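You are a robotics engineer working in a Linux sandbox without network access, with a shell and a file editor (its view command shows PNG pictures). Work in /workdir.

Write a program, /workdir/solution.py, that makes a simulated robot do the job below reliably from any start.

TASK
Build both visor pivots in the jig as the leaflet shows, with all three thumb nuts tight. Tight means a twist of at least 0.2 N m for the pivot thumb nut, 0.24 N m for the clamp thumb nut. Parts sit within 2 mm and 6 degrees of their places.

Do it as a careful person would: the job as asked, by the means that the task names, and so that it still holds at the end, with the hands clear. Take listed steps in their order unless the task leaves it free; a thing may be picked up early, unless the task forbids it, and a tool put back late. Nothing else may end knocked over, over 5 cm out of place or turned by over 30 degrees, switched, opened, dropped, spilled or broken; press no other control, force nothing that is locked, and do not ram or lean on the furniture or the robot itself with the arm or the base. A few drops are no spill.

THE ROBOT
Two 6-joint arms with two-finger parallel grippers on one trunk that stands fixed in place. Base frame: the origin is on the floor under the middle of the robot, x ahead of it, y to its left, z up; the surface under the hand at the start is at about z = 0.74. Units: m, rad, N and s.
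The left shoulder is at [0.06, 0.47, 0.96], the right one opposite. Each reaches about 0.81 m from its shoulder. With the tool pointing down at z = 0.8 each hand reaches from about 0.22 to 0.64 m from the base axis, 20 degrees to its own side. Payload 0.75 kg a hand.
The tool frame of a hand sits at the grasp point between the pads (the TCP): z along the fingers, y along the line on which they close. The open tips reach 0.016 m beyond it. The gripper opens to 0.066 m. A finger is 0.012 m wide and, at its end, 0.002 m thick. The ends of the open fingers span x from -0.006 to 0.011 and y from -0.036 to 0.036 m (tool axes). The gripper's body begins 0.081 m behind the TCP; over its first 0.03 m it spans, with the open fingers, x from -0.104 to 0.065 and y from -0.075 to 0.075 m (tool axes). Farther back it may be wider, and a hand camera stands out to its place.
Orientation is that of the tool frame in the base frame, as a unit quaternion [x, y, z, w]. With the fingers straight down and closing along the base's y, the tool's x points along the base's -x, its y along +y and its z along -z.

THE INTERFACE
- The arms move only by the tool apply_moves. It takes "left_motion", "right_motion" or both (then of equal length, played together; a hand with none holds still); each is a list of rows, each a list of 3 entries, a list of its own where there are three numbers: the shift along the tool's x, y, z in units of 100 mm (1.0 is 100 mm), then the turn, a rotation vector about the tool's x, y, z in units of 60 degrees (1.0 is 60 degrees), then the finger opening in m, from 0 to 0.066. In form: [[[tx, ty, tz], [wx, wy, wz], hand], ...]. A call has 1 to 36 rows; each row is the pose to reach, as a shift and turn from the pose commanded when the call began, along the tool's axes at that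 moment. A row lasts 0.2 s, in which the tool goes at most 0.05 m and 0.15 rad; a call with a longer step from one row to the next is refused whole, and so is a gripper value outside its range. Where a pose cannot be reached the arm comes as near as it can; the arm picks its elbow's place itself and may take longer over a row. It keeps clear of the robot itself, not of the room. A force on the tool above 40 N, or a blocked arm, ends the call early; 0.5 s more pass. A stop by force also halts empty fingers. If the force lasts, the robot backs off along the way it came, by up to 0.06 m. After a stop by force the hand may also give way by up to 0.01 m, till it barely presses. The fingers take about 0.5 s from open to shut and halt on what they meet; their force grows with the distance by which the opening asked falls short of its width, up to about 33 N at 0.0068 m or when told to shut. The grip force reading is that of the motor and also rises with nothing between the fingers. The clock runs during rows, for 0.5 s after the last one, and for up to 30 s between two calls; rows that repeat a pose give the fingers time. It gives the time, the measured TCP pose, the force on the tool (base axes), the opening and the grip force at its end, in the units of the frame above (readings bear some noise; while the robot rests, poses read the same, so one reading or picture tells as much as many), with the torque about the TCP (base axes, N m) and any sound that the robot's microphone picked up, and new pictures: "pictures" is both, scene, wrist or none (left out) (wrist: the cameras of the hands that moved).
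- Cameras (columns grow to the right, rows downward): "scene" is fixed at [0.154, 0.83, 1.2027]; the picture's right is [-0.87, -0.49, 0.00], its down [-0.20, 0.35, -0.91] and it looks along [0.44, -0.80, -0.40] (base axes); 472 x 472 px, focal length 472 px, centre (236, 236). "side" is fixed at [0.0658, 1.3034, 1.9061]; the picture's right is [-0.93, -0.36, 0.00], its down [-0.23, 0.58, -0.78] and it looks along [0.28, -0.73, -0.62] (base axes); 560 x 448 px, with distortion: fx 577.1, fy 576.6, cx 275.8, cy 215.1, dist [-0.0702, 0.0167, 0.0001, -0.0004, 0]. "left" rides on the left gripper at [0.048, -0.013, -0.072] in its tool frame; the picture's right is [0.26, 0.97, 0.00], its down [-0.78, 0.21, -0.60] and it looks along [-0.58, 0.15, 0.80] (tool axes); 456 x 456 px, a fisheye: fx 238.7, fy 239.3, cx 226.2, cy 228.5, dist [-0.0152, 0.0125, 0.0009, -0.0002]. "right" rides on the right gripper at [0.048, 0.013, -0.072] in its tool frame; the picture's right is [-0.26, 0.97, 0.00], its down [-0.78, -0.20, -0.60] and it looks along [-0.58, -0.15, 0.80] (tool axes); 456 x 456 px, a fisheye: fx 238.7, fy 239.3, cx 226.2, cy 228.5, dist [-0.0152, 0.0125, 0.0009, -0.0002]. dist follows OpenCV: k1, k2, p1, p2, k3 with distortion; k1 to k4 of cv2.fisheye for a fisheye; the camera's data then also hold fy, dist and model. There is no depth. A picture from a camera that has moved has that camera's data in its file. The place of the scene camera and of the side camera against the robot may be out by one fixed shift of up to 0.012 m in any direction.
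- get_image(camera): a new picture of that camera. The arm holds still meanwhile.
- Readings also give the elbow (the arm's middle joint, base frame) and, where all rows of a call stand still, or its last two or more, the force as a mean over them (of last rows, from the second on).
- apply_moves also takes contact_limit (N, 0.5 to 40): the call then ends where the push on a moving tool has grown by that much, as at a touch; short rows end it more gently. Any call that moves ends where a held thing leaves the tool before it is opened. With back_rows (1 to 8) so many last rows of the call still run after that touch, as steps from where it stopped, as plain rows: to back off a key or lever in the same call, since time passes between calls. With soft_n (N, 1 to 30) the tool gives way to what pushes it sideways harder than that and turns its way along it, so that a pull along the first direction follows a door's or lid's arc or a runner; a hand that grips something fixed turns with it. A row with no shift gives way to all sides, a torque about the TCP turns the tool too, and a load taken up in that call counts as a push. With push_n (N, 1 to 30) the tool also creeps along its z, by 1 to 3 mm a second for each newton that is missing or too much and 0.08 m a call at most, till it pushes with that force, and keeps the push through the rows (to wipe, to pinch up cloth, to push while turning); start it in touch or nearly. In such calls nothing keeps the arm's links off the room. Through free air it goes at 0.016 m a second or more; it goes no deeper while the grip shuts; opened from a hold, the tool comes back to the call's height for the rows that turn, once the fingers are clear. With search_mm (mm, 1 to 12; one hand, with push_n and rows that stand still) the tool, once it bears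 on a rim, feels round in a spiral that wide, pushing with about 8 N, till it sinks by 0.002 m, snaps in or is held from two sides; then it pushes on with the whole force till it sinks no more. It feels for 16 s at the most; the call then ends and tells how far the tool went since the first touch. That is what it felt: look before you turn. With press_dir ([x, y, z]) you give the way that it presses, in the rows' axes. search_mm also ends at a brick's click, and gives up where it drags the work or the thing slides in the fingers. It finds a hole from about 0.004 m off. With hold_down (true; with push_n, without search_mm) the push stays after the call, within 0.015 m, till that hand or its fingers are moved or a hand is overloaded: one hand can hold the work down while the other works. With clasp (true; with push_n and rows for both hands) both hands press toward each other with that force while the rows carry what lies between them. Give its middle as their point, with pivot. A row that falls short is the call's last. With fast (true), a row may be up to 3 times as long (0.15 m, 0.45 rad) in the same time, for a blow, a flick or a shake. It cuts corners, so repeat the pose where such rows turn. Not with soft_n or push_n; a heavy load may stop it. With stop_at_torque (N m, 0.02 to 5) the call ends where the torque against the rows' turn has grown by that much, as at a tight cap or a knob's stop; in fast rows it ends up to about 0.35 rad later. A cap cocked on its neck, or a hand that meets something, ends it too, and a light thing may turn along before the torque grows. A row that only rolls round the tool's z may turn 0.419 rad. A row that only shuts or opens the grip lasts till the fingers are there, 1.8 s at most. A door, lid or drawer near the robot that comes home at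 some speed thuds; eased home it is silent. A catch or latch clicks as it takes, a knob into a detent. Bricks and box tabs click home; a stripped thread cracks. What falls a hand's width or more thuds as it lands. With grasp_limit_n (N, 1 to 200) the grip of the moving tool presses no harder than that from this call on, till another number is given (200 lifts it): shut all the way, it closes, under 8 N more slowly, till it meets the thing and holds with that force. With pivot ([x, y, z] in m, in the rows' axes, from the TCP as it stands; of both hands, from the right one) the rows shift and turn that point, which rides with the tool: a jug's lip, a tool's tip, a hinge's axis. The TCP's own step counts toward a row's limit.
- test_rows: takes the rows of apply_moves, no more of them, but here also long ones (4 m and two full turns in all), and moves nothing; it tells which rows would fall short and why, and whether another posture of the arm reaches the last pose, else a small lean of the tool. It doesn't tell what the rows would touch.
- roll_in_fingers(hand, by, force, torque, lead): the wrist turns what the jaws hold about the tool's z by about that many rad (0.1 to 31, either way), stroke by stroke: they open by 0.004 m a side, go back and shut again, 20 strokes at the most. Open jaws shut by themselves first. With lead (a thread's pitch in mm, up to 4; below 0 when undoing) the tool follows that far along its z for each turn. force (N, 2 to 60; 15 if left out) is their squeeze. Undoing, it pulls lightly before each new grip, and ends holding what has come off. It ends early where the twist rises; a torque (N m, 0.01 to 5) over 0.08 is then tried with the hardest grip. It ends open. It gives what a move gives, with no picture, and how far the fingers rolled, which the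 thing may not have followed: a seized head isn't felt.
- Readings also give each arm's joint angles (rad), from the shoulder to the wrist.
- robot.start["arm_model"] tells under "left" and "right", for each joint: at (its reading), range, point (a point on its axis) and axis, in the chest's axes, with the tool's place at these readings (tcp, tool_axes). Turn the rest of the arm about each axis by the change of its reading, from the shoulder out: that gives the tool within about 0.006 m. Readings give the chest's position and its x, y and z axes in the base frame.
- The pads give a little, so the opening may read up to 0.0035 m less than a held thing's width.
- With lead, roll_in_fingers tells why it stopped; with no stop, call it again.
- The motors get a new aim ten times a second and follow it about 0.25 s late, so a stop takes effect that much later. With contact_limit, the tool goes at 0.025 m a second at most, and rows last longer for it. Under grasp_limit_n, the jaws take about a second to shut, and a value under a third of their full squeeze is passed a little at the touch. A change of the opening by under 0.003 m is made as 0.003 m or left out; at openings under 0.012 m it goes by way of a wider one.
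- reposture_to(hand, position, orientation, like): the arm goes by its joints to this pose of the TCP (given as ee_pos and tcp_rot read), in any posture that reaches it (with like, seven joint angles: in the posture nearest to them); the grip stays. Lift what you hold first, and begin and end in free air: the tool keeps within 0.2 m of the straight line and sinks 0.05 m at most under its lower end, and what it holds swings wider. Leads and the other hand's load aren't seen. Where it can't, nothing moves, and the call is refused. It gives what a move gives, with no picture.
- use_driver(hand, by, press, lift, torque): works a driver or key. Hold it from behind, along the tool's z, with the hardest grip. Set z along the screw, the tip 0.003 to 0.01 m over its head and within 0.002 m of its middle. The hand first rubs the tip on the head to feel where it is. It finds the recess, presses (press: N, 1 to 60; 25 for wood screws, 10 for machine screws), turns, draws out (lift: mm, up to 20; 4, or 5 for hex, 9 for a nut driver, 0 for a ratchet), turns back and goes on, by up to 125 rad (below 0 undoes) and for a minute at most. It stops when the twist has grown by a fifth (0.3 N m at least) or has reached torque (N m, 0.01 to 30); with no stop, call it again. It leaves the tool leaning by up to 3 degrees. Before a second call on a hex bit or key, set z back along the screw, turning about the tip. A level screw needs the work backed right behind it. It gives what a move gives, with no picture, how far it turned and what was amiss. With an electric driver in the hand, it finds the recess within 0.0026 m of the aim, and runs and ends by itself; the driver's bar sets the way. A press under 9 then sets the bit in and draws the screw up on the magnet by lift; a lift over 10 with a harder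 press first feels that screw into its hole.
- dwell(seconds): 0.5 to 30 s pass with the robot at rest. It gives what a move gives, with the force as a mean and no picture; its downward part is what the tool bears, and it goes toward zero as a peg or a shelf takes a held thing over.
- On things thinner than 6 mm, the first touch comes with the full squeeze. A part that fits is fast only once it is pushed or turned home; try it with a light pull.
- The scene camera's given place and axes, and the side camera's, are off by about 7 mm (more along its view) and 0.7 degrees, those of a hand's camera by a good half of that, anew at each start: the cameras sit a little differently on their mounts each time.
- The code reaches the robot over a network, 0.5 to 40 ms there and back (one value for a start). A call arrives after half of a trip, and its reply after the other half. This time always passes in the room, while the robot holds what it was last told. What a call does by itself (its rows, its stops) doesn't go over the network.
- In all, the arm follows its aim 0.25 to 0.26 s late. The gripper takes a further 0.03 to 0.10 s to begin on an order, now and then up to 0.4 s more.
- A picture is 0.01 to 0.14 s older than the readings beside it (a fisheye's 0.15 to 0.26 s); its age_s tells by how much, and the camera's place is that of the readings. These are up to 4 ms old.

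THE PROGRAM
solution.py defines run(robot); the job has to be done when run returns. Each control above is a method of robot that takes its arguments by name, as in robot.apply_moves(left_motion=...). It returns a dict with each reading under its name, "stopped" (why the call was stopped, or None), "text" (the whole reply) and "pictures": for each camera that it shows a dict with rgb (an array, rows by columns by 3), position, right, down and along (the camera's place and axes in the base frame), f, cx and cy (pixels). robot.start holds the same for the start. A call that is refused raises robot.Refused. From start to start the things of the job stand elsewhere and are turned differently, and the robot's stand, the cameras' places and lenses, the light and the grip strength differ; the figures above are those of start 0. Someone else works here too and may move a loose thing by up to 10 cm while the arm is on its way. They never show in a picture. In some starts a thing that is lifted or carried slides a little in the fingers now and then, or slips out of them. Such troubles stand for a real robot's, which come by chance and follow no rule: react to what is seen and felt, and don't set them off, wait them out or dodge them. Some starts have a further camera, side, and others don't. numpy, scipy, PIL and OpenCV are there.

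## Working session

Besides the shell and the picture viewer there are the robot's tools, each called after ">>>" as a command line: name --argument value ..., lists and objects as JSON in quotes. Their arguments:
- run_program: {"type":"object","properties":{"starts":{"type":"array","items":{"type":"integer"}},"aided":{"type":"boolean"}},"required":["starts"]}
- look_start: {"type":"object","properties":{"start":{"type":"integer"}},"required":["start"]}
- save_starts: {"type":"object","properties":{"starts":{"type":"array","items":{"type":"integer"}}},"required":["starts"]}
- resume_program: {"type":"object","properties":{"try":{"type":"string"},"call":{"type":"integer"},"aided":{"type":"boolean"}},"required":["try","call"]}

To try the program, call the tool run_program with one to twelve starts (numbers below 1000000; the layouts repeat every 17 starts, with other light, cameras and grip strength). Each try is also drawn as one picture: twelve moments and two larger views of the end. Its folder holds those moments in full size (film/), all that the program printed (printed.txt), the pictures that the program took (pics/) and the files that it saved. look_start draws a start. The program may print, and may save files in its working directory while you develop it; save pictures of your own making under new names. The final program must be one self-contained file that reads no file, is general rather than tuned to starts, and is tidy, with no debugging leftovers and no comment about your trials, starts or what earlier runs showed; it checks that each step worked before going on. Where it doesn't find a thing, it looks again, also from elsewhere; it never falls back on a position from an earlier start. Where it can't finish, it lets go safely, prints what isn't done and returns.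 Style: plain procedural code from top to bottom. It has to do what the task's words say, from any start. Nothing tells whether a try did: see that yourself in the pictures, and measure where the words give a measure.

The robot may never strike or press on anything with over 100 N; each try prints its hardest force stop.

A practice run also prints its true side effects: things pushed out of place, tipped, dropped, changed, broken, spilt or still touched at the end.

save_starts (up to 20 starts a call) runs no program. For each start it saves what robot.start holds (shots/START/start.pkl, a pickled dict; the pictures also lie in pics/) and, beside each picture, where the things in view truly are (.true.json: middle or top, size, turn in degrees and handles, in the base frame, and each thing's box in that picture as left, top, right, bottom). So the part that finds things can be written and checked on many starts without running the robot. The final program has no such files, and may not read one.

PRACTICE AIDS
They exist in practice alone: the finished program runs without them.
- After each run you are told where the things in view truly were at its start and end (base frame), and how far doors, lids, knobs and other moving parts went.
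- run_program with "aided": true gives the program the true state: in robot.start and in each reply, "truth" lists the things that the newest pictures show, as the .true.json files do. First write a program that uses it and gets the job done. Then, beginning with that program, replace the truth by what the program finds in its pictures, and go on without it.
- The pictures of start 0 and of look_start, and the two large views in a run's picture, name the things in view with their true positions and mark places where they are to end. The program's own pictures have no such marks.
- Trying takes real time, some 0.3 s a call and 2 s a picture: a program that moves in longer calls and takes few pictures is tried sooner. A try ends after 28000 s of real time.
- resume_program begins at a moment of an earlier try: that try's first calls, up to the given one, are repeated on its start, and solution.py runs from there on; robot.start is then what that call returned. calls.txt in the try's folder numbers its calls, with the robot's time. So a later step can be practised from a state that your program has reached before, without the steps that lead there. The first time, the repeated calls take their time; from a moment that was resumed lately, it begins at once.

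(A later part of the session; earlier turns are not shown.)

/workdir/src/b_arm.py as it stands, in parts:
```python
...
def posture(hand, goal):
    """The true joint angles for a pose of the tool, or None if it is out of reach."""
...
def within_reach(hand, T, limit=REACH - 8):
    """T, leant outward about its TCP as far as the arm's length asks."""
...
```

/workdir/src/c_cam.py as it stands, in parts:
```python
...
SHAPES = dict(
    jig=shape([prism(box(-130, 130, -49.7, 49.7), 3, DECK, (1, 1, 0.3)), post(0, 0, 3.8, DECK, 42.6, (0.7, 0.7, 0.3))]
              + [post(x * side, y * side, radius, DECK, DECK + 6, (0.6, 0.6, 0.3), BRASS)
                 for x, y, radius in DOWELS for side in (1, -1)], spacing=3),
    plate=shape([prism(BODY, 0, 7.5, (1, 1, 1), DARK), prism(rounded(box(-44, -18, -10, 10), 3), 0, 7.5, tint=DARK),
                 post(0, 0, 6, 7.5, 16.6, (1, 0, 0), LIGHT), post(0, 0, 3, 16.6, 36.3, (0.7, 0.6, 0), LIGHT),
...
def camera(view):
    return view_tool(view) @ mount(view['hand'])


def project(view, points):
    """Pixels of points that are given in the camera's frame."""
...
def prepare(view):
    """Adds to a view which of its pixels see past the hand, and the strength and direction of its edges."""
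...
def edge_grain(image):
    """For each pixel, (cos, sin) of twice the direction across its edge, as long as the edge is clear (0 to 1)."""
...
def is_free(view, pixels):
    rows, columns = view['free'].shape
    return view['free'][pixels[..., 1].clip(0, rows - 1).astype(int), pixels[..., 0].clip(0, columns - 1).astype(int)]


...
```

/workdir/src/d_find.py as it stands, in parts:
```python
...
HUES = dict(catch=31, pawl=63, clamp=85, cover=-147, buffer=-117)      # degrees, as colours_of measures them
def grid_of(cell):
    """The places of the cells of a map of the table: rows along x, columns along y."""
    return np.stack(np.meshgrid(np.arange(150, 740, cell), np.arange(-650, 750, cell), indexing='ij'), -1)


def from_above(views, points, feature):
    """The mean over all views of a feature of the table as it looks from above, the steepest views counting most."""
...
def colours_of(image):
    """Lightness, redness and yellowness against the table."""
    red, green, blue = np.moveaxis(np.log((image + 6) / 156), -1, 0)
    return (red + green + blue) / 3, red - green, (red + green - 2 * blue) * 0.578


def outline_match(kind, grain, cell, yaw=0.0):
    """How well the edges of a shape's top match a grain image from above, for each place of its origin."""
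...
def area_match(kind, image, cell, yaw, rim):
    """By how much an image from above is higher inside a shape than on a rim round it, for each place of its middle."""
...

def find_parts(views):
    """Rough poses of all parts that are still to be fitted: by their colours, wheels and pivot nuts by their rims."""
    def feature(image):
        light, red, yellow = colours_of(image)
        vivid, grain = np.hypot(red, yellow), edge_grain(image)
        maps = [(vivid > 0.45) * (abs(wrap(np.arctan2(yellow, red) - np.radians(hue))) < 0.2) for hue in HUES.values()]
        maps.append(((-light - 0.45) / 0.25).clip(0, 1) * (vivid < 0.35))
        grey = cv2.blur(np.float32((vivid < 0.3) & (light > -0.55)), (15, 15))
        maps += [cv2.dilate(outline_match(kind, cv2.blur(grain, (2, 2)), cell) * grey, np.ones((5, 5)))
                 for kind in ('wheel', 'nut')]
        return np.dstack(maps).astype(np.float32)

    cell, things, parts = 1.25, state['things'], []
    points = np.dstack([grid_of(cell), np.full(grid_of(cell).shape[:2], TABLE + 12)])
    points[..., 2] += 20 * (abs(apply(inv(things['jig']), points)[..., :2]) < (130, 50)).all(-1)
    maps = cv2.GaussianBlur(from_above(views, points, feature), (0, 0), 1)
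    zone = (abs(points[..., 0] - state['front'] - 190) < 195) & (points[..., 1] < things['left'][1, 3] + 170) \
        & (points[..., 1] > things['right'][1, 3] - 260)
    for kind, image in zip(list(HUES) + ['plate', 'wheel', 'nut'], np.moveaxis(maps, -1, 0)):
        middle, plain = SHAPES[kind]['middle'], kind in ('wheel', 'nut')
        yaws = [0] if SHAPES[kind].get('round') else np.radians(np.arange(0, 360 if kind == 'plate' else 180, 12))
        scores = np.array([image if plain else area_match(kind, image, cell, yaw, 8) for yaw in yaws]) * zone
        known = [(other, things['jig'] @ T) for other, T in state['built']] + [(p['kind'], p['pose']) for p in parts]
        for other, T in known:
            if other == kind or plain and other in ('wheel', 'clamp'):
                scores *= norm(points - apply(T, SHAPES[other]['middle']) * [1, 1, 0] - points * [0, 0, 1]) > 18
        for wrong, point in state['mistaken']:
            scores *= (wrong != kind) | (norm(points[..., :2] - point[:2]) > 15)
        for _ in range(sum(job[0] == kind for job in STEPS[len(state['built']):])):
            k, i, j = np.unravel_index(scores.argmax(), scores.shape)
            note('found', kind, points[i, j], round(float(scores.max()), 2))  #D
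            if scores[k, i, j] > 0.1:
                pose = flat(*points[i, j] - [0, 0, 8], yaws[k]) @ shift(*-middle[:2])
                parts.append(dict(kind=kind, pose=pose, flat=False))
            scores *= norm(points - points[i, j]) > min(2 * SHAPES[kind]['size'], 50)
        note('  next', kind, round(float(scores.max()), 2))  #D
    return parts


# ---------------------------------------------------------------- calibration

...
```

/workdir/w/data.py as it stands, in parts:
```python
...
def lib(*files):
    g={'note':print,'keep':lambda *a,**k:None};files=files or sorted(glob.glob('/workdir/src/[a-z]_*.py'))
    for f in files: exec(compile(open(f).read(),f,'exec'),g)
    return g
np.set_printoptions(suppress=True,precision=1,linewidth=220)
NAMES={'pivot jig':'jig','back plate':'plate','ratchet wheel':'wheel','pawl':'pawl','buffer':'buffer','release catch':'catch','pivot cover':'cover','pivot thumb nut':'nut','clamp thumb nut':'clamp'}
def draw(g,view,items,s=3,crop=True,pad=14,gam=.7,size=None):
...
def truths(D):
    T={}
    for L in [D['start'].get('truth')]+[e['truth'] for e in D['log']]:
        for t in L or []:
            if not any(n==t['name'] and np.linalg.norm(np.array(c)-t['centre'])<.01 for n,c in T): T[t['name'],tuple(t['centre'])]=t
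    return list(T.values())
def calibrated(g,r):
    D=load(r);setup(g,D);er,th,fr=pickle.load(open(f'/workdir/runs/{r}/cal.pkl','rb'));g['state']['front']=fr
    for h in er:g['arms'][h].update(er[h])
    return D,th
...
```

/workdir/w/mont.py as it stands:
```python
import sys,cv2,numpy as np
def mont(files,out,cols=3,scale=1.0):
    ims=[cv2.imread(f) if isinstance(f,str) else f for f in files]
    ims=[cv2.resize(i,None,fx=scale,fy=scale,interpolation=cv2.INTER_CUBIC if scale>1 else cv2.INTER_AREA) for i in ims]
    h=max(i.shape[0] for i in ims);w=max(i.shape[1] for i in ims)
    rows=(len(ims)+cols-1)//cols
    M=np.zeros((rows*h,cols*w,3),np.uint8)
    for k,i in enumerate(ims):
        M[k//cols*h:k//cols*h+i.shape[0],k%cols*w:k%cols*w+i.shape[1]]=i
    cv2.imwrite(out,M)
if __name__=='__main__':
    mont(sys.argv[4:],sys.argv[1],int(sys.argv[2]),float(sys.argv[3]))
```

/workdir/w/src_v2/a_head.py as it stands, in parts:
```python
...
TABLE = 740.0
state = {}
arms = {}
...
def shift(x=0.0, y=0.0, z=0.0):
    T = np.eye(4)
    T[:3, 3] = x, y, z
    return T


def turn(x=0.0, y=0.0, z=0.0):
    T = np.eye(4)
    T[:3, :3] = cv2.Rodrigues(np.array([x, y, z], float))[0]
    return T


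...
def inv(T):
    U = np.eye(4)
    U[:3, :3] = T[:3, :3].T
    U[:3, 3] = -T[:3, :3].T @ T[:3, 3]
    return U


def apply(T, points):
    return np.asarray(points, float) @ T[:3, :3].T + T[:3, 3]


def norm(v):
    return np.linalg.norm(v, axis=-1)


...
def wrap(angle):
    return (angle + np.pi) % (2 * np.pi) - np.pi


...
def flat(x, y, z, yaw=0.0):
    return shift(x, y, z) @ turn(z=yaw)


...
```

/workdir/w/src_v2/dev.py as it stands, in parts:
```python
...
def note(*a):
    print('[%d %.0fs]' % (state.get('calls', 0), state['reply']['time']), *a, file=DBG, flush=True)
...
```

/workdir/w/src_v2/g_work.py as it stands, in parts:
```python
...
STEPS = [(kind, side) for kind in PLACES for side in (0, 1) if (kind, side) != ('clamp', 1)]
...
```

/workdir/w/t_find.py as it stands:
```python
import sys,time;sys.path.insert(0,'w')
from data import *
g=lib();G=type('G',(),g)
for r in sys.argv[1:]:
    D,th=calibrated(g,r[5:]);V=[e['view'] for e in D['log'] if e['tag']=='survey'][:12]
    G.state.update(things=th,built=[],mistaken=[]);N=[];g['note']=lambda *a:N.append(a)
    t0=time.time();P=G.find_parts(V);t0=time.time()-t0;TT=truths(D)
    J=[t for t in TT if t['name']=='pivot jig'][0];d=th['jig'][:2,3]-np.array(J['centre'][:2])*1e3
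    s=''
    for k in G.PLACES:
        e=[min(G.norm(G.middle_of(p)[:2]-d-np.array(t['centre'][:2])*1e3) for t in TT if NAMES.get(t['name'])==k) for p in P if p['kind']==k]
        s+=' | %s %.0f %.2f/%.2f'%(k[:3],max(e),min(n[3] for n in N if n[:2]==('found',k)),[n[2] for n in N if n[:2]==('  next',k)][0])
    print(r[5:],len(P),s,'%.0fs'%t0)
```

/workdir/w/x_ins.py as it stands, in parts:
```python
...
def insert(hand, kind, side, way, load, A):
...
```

View /workdir/w/a.png

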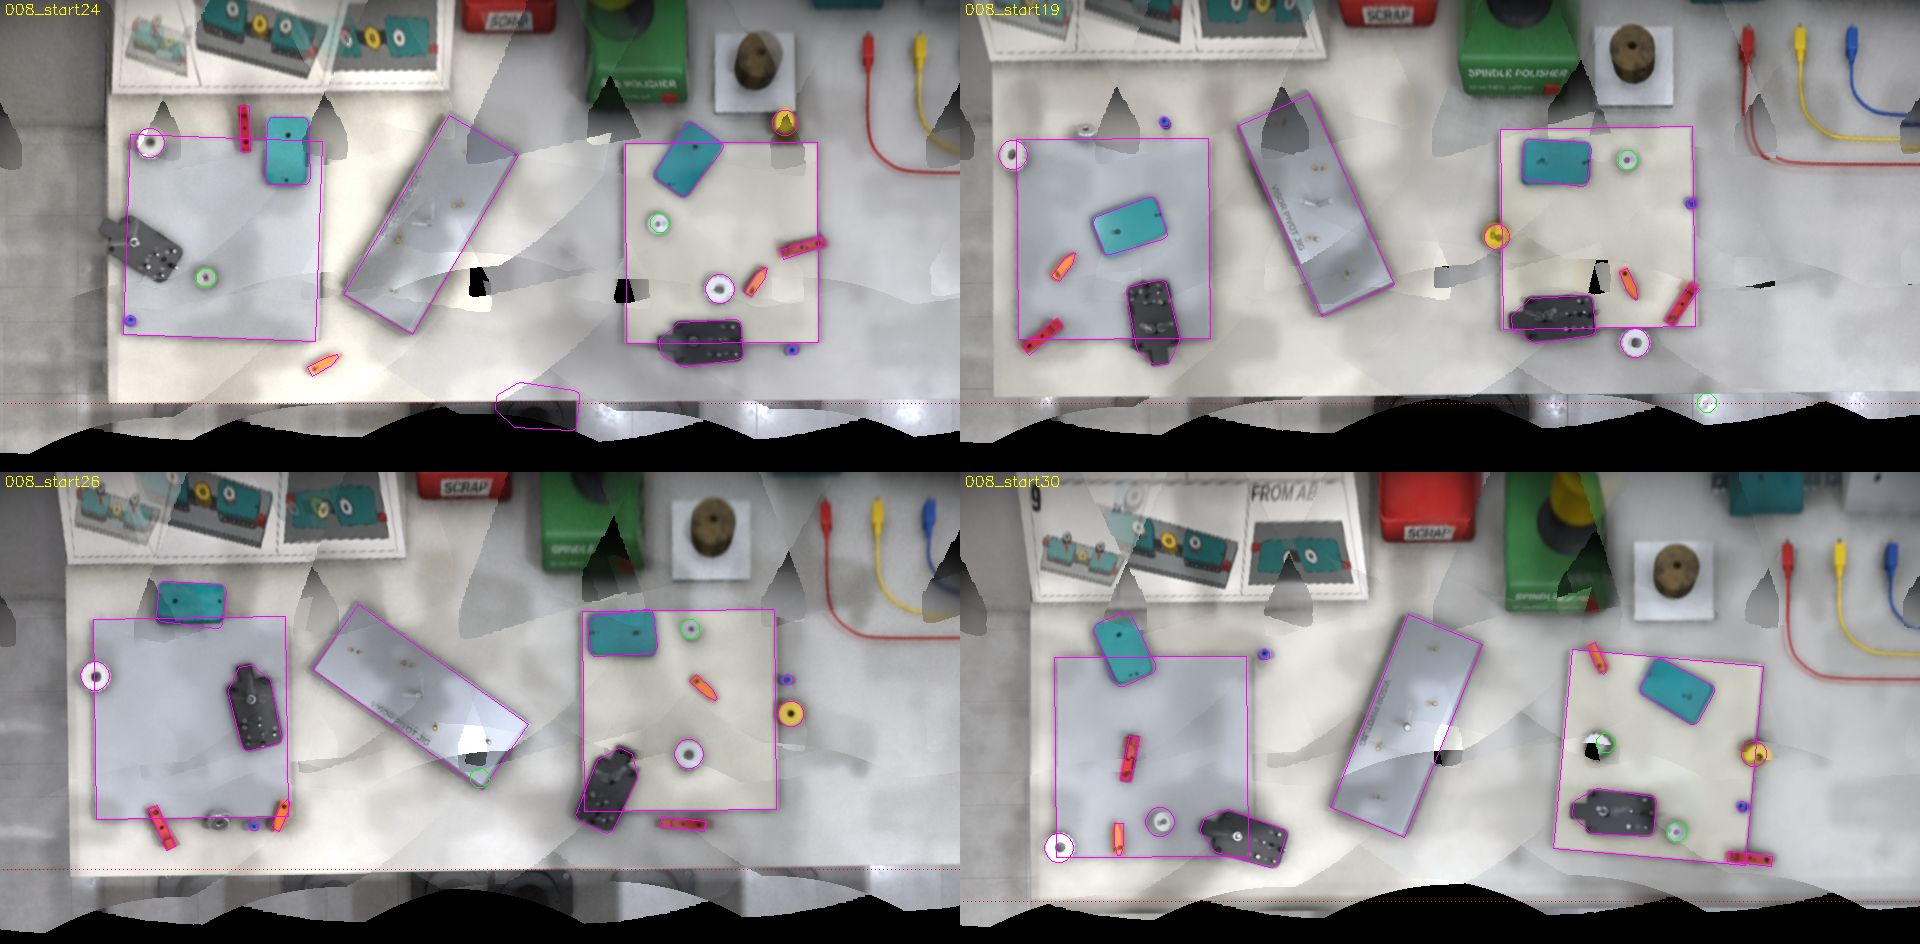

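```bash
cd /workdir && export OMP_NUM_THREADS=1 OPENBLAS_NUM_THREADS=1 && cat > w/t_cover.py <<'E'
import sys,time;sys.path.insert(0,'w')
from data import *
g=lib();g['note']=lambda *a:None;G=type('G',(),g);out=[]
D,th=calibrated(g,'008_start30');V={h:G.prepare([e['view'] for e in D['log'] if e['tag']=='survey' and e['view']['hand']==h][0]) for h in G.HANDS}
P=G.grid_of(5);P=np.dstack([P,0*P[...,0]+752]);zone=(P[...,0]>235)&(P[...,0]<660)&(P[...,1]>-530)&(P[...,1]<630)
def cover(pat):
    W=0;N=0
    for h,L in pat.items():
        for x,y,z in L:
            T=G.within_reach(h,G.shift(x,y,z)@G.DOWN);q=G.posture(h,T)
            if q is None: print('none',h,x,y);continue
            v=dict(V[h],q=q-G.arms[h]['errors'][:6]);C=G.camera(v);px=G.project(v,G.apply(G.inv(C),P))
            steep=(((C[2,3]-752)/G.norm(P-C[:3,3])-.45)/.45).clip(0,1);s=cv2.erode(G.is_free(v,px).astype(np.uint8),np.ones((3,3)))*steep**3;W=W+s;N=N+(s>.2)
    print(np.percentile(W[zone],[0,.5,2,10,50]).round(2).tolist(),(N[zone]<1).mean().round(3),(N[zone]<2).mean().round(3))
    out.append(cv2.resize((W[::-1,::-1]*100*(.6+.4*zone[::-1,::-1])).clip(0,255).astype(np.uint8),None,fx=2,fy=2)[...,None].repeat(3,2))
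cover(dict(left=[(x,y,900) for y in (530,320,110) for x in (330,500)],right=[(x,y,900) for y in (-430,-230,-30) for x in (330,500)]))
for z,xs in ((900,(300,410,530)),(920,(300,420,550)),(900,(290,430,570))):
  cover({h:[(xs[0],y0+s*d,z) for d in (0,200,400)]+[(xs[1],y0+s*d,z) for d in (100,300,500)]+[(xs[2],y0+s*d,z) for d in (0,200,400)] for h,y0,s in (('left',560,-1),('right',-460,1))})
  cover({h:[(xs[0],y0+s*d,z) for d in (0,200,400)]+[(xs[1],y0+s*d,z) for d in (100,300)]+[(xs[2],y0+s*d,z) for d in (0,200,400)] for h,y0,s in (('left',540,-1),('right',-440,1))})
mont(out,'/workdir/w/a.png',3)
E
python w/t_cover.py
```

```text
[0.0, 0.01, 0.05, 0.33, 1.5] 0.051 0.359
[0.03, 0.06, 0.12, 0.62, 1.9] 0.031 0.229
[0.0, 0.06, 0.13, 0.59, 1.73] 0.028 0.238
[0.08, 0.13, 0.58, 1.17, 2.17] 0.012 0.124
[0.08, 0.14, 0.58, 1.08, 1.94] 0.01 0.135
[0.05, 0.08, 0.52, 1.08, 1.77] 0.012 0.16
[0.0, 0.06, 0.35, 0.93, 1.6] 0.019 0.209
```

View /workdir/w/a.png

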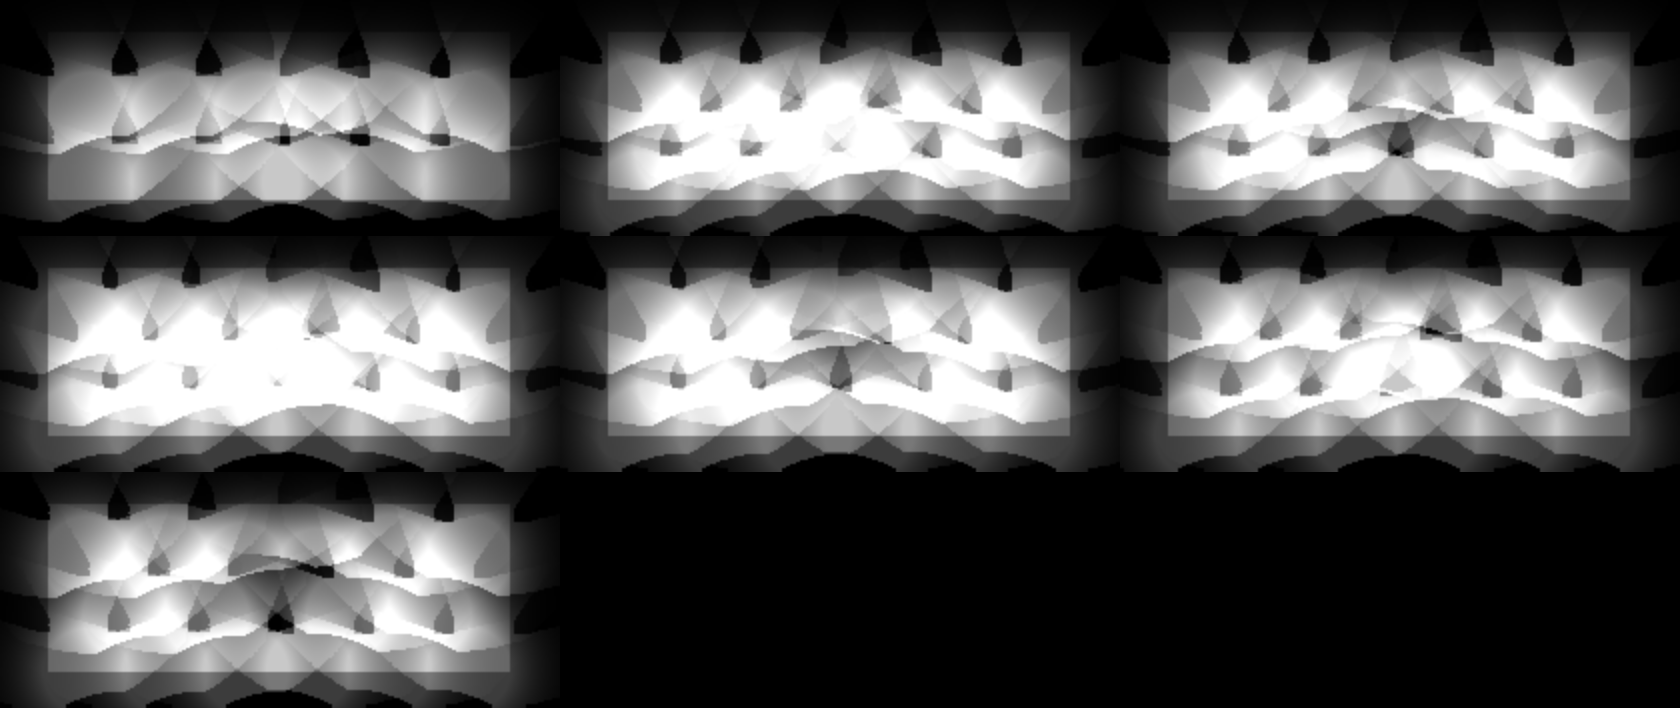

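```bash
cd /workdir && export OMP_NUM_THREADS=1 OPENBLAS_NUM_THREADS=1 && python - <<'E'
import re
s=open('w/t_cover.py').read()
s=s[:s.index("cover(dict(left")].replace("G.shift(x,y,z)@G.DOWN","G.shift(x,y,z)@G.turn(y=-LEAN*(x>480))@G.DOWN")+'''
for LEAN,z,xs in ((.35,915,(300,425,545)),(.5,915,(300,430,560)),(.35,905,(300,425,545))):
  cover({h:[(xs[0],y0+s*d,z) for d in (0,200,400)]+[(xs[1],y0+s*d,z) for d in (100,300,480)]+[(xs[2],y0+s*d,z) for d in (0,200,400)] for h,y0,s in (('left',560,-1),('right',-460,1))})
out+=[cv2.resize(cv2.imread(f),(560,560)) for f in glob.glob('shots/13/pics/*scene.png')+glob.glob('shots/13/pics/*side.png')+glob.glob('shots/13/pics/*right.png')]
mont(out,'/workdir/w/a.png',3)
'''
open('w/t_cover.py','w').write(s)
E
python w/t_cover.py
```

```text
[0.21, 0.44, 0.54, 0.88, 1.83] 0.0 0.162
[0.1, 0.14, 0.45, 0.76, 1.66] 0.014 0.205
[0.18, 0.35, 0.44, 0.75, 1.69] 0.004 0.212
```

View /workdir/w/a.png

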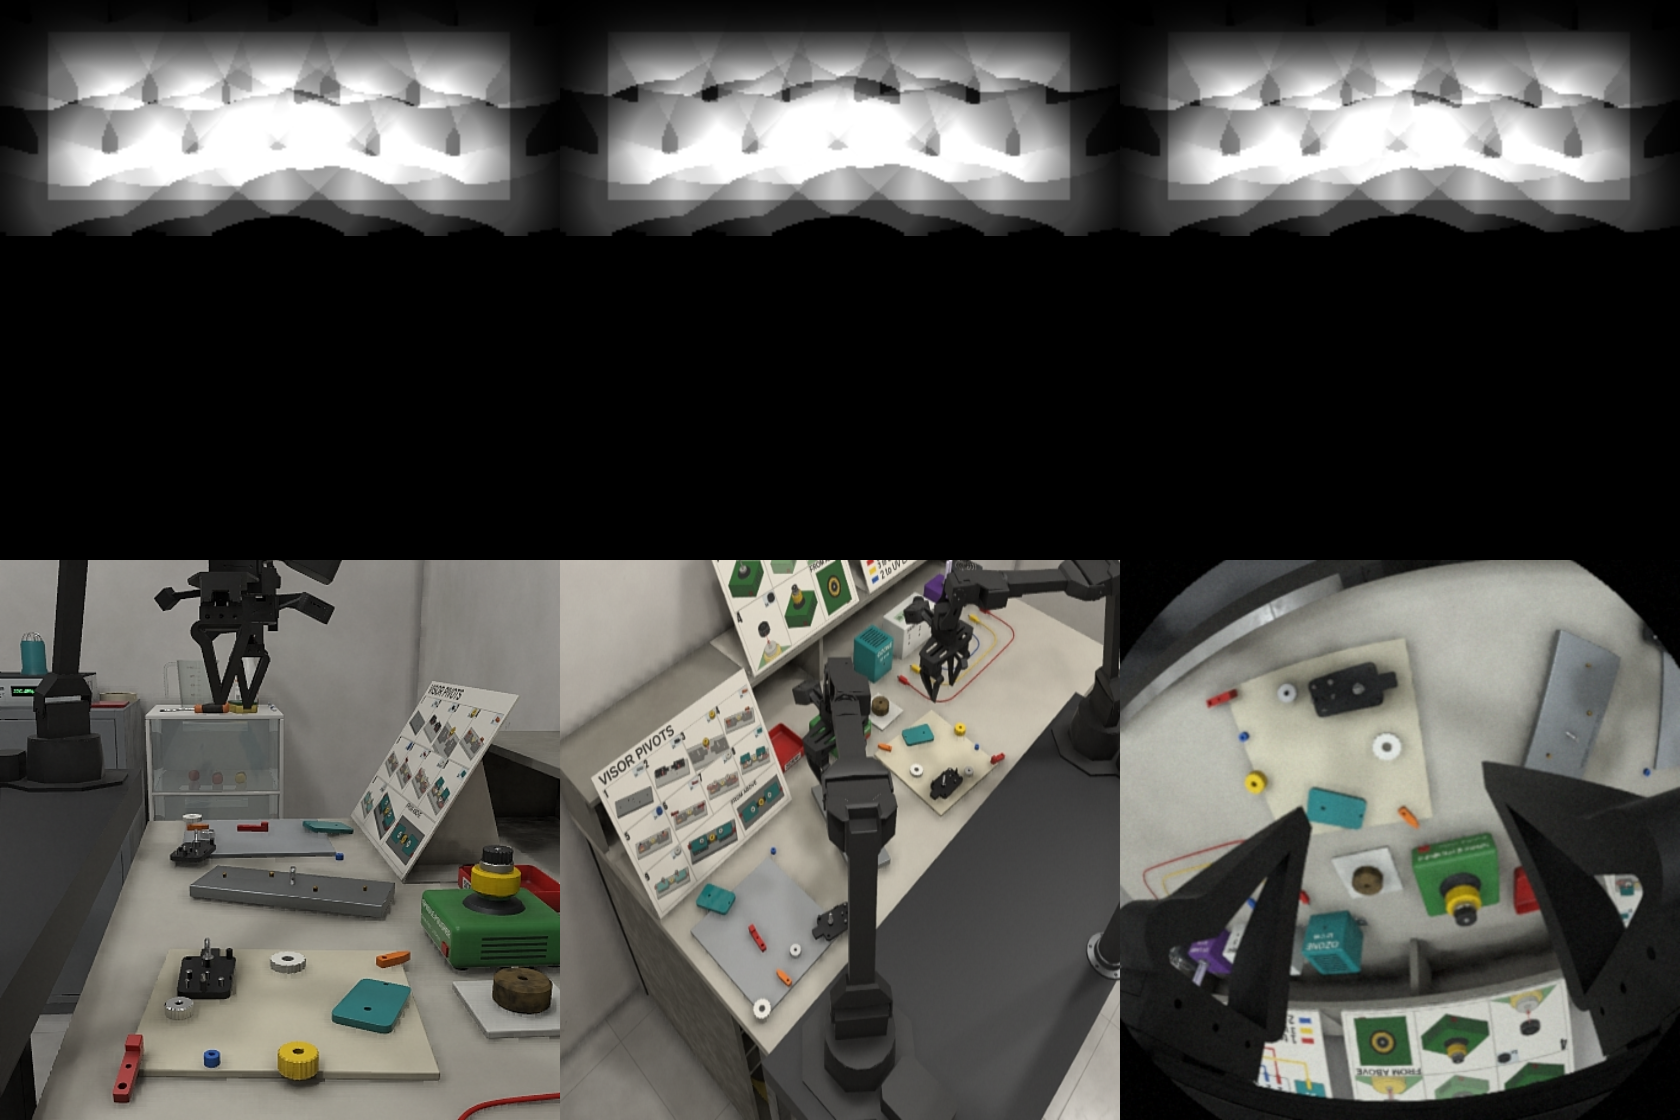

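```bash
cd /workdir && export OMP_NUM_THREADS=1 OPENBLAS_NUM_THREADS=1 && python - <<'E'
s=open('src/d_find.py').read()
old=s[s.index("def find_parts("):s.index("# ---------------------------------------------------------------- calibration")]
new='''def find_parts(views):
    """Rough poses of all parts that are still to be fitted: by their colours, and wheels and pivot nuts by their
    rims or, where they lean, by edges that run all ways."""
    def feature(image):
        light, red, yellow = colours_of(image)
        vivid, grain = np.hypot(red, yellow), cv2.blur(edge_grain(image), (2, 2))
        maps = [(vivid > 0.45) * (abs(wrap(np.arctan2(yellow, red) - np.radians(hue))) < 0.2) for hue in HUES.values()]
        maps.append(((-light - 0.45) / 0.25).clip(0, 1) * (vivid < 0.35))
        grey = cv2.blur(np.float32((vivid < 0.3) & (light > -0.7)), (15, 15)) ** 2
        all_ways = (cv2.blur(norm(grain), (21, 21)) - norm(cv2.blur(grain, (21, 21)))) * ~on_jig
        maps += [(cv2.dilate(outline_match(kind, grain, cell), np.ones((5, 5))) + share * all_ways) * grey
                 for kind, share in (('wheel', 0.3), ('nut', 1.0))]
        return np.dstack(maps).astype(np.float32)

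    cell, things, parts = 1.25, state['things'], []
    x, y = np.moveaxis(grid_of(cell), -1, 0)
    on_jig = (abs(apply(inv(things['jig']), np.dstack([x, y, x * 0]))[..., :2]) < (135, 55)).all(-1)
    points = np.dstack([x, y, TABLE + 12 + 20 * on_jig])
    zone = (abs(x - state['front'] - 195) < 187) & (y < things['left'][1, 3] + 150) & (y > things['right'][1, 3] - 260)
    maps = cv2.GaussianBlur(from_above(views, points, feature), (0, 0), 1) * zone[..., None]
    for kind, image in zip(list(HUES) + ['plate', 'wheel', 'nut'], np.moveaxis(maps, -1, 0)):
        yaws = [0] if SHAPES[kind].get('round') else np.radians(np.arange(0, 360 if kind == 'plate' else 180, 12))
        grey = kind in ('wheel', 'nut')
        scores = np.array([image if grey else area_match(kind, image, cell, yaw, 8) for yaw in yaws])
        known = [(other, things['jig'] @ T) for other, T in state['built']] + [(p['kind'], p['pose']) for p in parts]
        for other, T in known + [(kind, T) for wrong, T in state['mistaken'] if wrong == kind]:
            if other == kind or grey and other in ('wheel', 'clamp'):
                scores *= norm((points - apply(T, SHAPES[other]['middle']))[..., :2]) > SHAPES[other]['size'] / 2 + 12
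        for _ in range(sum(job[0] == kind for job in STEPS[len(state['built']):])):
            k, i, j = np.unravel_index(scores.argmax(), scores.shape)
            note('found', kind, points[i, j], round(float(scores.max()), 2))  #D
            if scores[k, i, j] > 0.1:
                pose = flat(*points[i, j] - [0, 0, 8], yaws[k]) @ shift(*-SHAPES[kind]['middle'][:2])
                parts.append(dict(kind=kind, pose=pose, flat=False))
            scores *= norm(points - points[i, j]) > min(2 * SHAPES[kind]['size'], 50)
        note('  next', kind, round(float(scores.max()), 2))  #D
    return parts


'''
s=s.replace(old,new)
open('src/d_find.py','w').write(s)
E
ls -d runs/00[78]_* runs/012_start22 | xargs -P2 -n4 python w/t_find.py | sed 's/| cla.*| whe/| whe/'
```

```text
007_start0 15  | pla 5 0.61/0.25 | whe 6 0.59/0.52 | cov 6 0.77/0.19 | nut 9 1.03/0.63 7s
007_start1 15  | pla 4 0.66/0.27 | whe 1 0.66/0.58 | cov 3 0.85/0.20 | nut 3 1.14/0.63 7s
008_start19 15  | pla 3 0.73/0.30 | whe 3 0.62/0.52 | cov 5 0.76/0.19 | nut 13 0.60/0.59 7s
008_start20 15  | pla 5 0.71/0.28 | whe 3 0.89/0.62 | cov 1 0.85/0.19 | nut 1 1.16/0.59 7s
008_start21 15  | pla 4 0.38/0.28 | whe 2 0.66/0.63 | cov 2 0.73/0.22 | nut 1 1.11/0.54 7s
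008_start22 15  | pla 2 0.53/0.25 | whe 127 0.54/0.48 | cov 1 0.82/0.21 | nut 202 0.65/0.60 7s
008_start24 15  | pla 3 0.40/0.31 | whe 4 0.74/0.63 | cov 3 0.85/0.21 | nut 4 1.17/0.65 7s
008_start25 15  | pla 3 0.70/0.30 | whe 6 0.73/0.53 | cov 1 0.82/0.20 | nut 3 0.81/0.64 6s
008_start31 15  | pla 2 0.77/0.31 | whe 136 0.55/0.53 | cov 2 0.84/0.20 | nut 140 0.58/0.54 6s
008_start32 15  | pla 4 0.72/0.31 | whe 1 0.81/0.65 | cov 2 0.81/0.21 | nut 5 1.04/0.63 7s
012_start22 15  | pla 2 0.52/0.28 | whe 132 0.55/0.48 | cov 3 0.82/0.20 | nut 202 0.62/0.59 6s
008_start26 15  | pla 6 0.65/0.26 | whe 5 0.60/0.48 | cov 7 0.80/0.18 | nut 227 0.55/0.53 7s
008_start27 15  | pla 3 0.77/0.29 | whe 3 0.67/0.46 | cov 2 0.82/0.20 | nut 3 0.78/0.60 7s
008_start29 15  | pla 4 0.67/0.29 | whe 166 0.62/0.61 | cov 8 0.83/0.20 | nut 95 0.61/0.56 6s
008_start30 15  | pla 3 0.51/0.32 | whe 123 0.58/0.57 | cov 3 0.80/0.20 | nut 146 0.67/0.52 6s
```

```bash
cd /workdir && export OMP_NUM_THREADS=1 OPENBLAS_NUM_THREADS=1 && cat > w/t_grey.py <<'E'
import sys,time;sys.path.insert(0,'w')
from data import *
g=lib();G=type('G',(),g);out=[]
for r in sys.argv[1:]:
    D,th=calibrated(g,r);V=[G.prepare(e['view']) for e in D['log'] if e['tag']=='survey'][:18];TT=truths(D)
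    J=[t for t in TT if t['name']=='pivot jig'][0];d=th['jig'][:2,3]-np.array(J['centre'][:2])*1e3
    for t in TT:
        if NAMES.get(t['name']) not in('wheel','nut'):continue
        p=np.array(t['centre'])*1e3+[*d,0];L=[]
        for v in V:
            C=G.camera(v);u=G.project(v,G.apply(G.inv(C),p))
            if G.is_free(v,u+np.array([[0,0],[12,0],[-12,0],[0,12],[0,-12]])).all():L.append((G.norm(C[:3,3]-p),u,v))
        row=[]
        for _,u,v in sorted(L,key=lambda a:a[0])[:2]:
            row.append(cv2.resize(cv2.getRectSubPix(v['rgb'],(60,60),tuple(map(float,u)))[...,::-1],None,fx=3,fy=3,interpolation=cv2.INTER_CUBIC))
        while len(row)<2: row.append(np.zeros((180,180,3),np.uint8))
        im=np.hstack(row);cv2.putText(im,'%s %s %d'%(r[-2:],NAMES[t['name']],t['tilt']),(4,14),0,.5,(0,0,255));out.append(im)
mont(out,'/workdir/w/a.png',4)
E
python w/t_grey.py 008_start22 008_start31 008_start26 008_start29 008_start19
```

```text
(no output)
```

View /workdir/w/a.png

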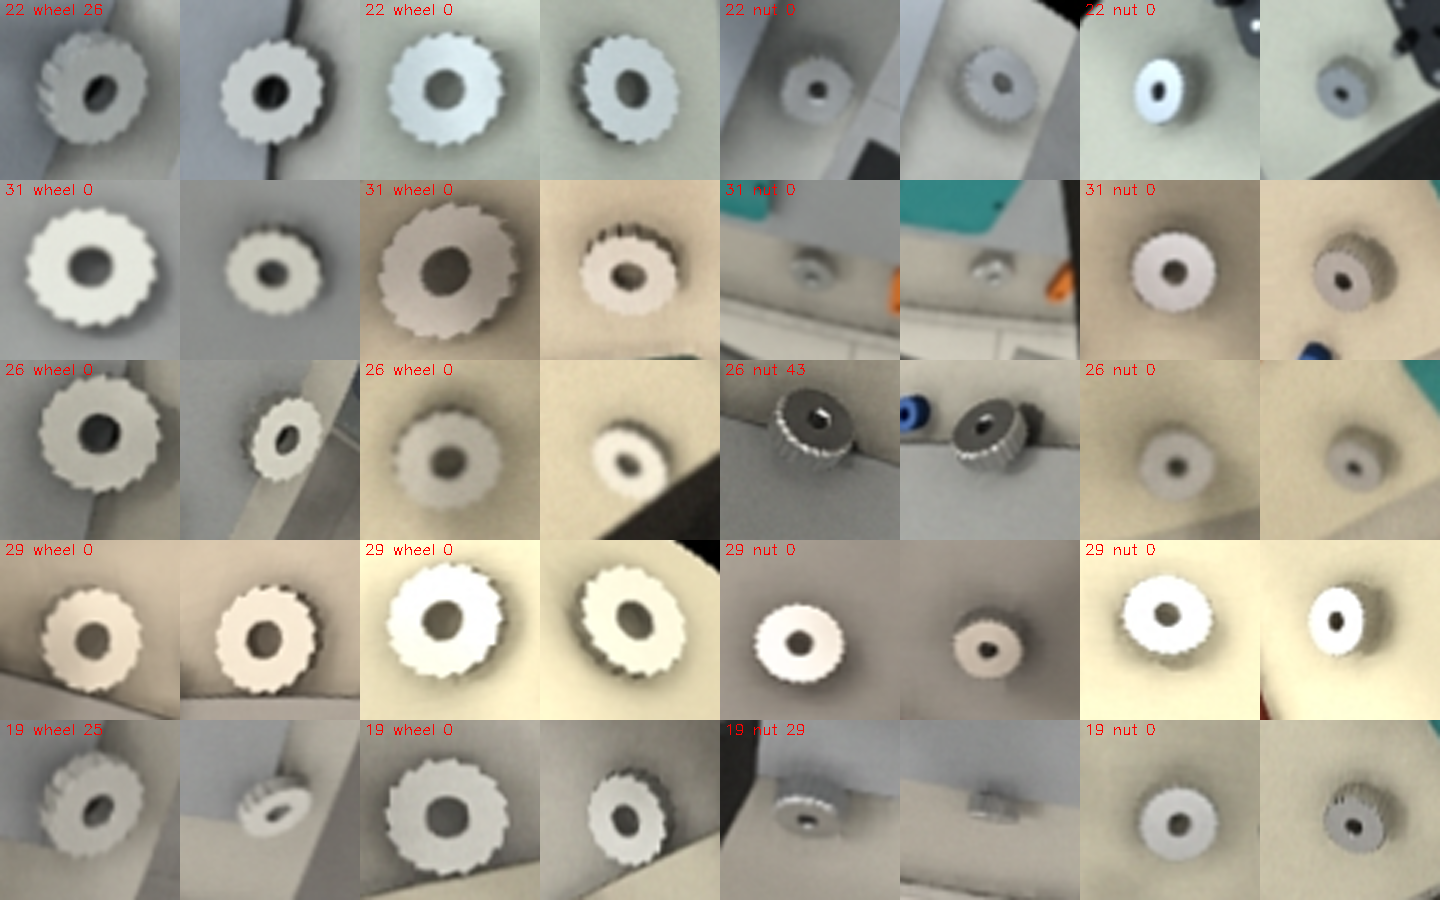

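```bash
cd /workdir && export OMP_NUM_THREADS=1 OPENBLAS_NUM_THREADS=1 && python - <<'E'
s=open('src/d_find.py').read()
old=s[s.index("        grey = cv2.blur(np.float32((vivid < 0.3)"):s.index("        return np.dstack(maps)")]
new='''        grey = cv2.blur(np.float32((vivid < 0.3) & (light > -1)), (15, 15)) ** 2
        all_ways = (cv2.blur(norm(grain), (21, 21)) - norm(cv2.blur(grain, (21, 21)))) * ~on_jig
        radius = norm(np.mgrid[-14:15, -14:15].T) * cell
        for kind, hole, share in (('wheel', 6.35, 0), ('nut', 3.4, 0.6)):
            inside, disc = radius < hole - 0.5, (radius > hole + 1.5) & (radius < SHAPES[kind]['size'] - 2)
            darker = (cv2.filter2D(light, -1, disc / disc.sum() - inside / inside.sum()) / 0.6).clip(0, 1)
            match = outline_match(kind, grain, cell) + 0.6 * darker
            maps.append((cv2.dilate(match, np.ones((5, 5))) + share * all_ways) * grey)
'''
s=s.replace(old,new).replace('''wheels and pivot nuts by their
    rims or, where they lean, by edges that run all ways."""''','''wheels and pivot nuts by their
    rims and dark holes or, where they lean, by edges that run all ways."""''')
open('src/d_find.py','w').write(s)
E
ls -d runs/00[78]_* runs/012_start22 | xargs -P2 -n4 python w/t_find.py | sed 's/| cla.*| whe/| whe/'
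```

```text
007_start0 15  | pla 5 0.61/0.25 | whe 5 1.29/0.51 | cov 6 0.77/0.19 | nut 9 1.33/0.72 7s
007_start1 15  | pla 4 0.66/0.27 | whe 3 1.37/0.57 | cov 3 0.85/0.20 | nut 2 1.43/0.79 7s
008_start19 15  | pla 3 0.73/0.30 | whe 2 1.13/0.61 | cov 5 0.76/0.19 | nut 7 0.85/0.69 5s
008_start20 15  | pla 5 0.71/0.28 | whe 3 1.33/0.64 | cov 1 0.85/0.19 | nut 1 1.43/0.79 6s
008_start21 15  | pla 4 0.38/0.28 | whe 2 1.37/0.63 | cov 2 0.73/0.22 | nut 1 1.47/0.79 7s
008_start22 15  | pla 2 0.53/0.25 | whe 4 0.92/0.51 | cov 1 0.82/0.21 | nut 3 1.49/0.78 7s
008_start24 15  | pla 3 0.40/0.31 | whe 4 1.11/0.57 | cov 3 0.85/0.21 | nut 4 1.49/0.88 5s
008_start25 15  | pla 3 0.70/0.30 | whe 4 1.38/0.53 | cov 1 0.82/0.20 | nut 6 0.84/0.73 7s
008_start31 15  | pla 2 0.77/0.31 | whe 2 1.11/0.56 | cov 2 0.84/0.20 | nut 3 1.39/0.79 8s
008_start32 15  | pla 4 0.72/0.31 | whe 1 1.37/0.57 | cov 2 0.81/0.21 | nut 5 1.40/0.70 7s
012_start22 15  | pla 2 0.52/0.28 | whe 4 0.93/0.50 | cov 3 0.82/0.20 | nut 3 1.47/0.90 8s
008_start26 15  | pla 6 0.65/0.26 | whe 6 1.06/0.65 | cov 7 0.80/0.18 | nut 7 1.10/0.72 7s
008_start27 15  | pla 3 0.77/0.29 | whe 3 0.98/0.67 | cov 2 0.82/0.20 | nut 3 1.17/0.78 7s
008_start29 15  | pla 4 0.67/0.29 | whe 4 1.32/0.61 | cov 8 0.83/0.20 | nut 7 1.60/0.77 7s
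008_start30 15  | pla 3 0.51/0.32 | whe 125 0.61/0.50 | cov 3 0.80/0.20 | nut 79 0.75/0.72 7s
```

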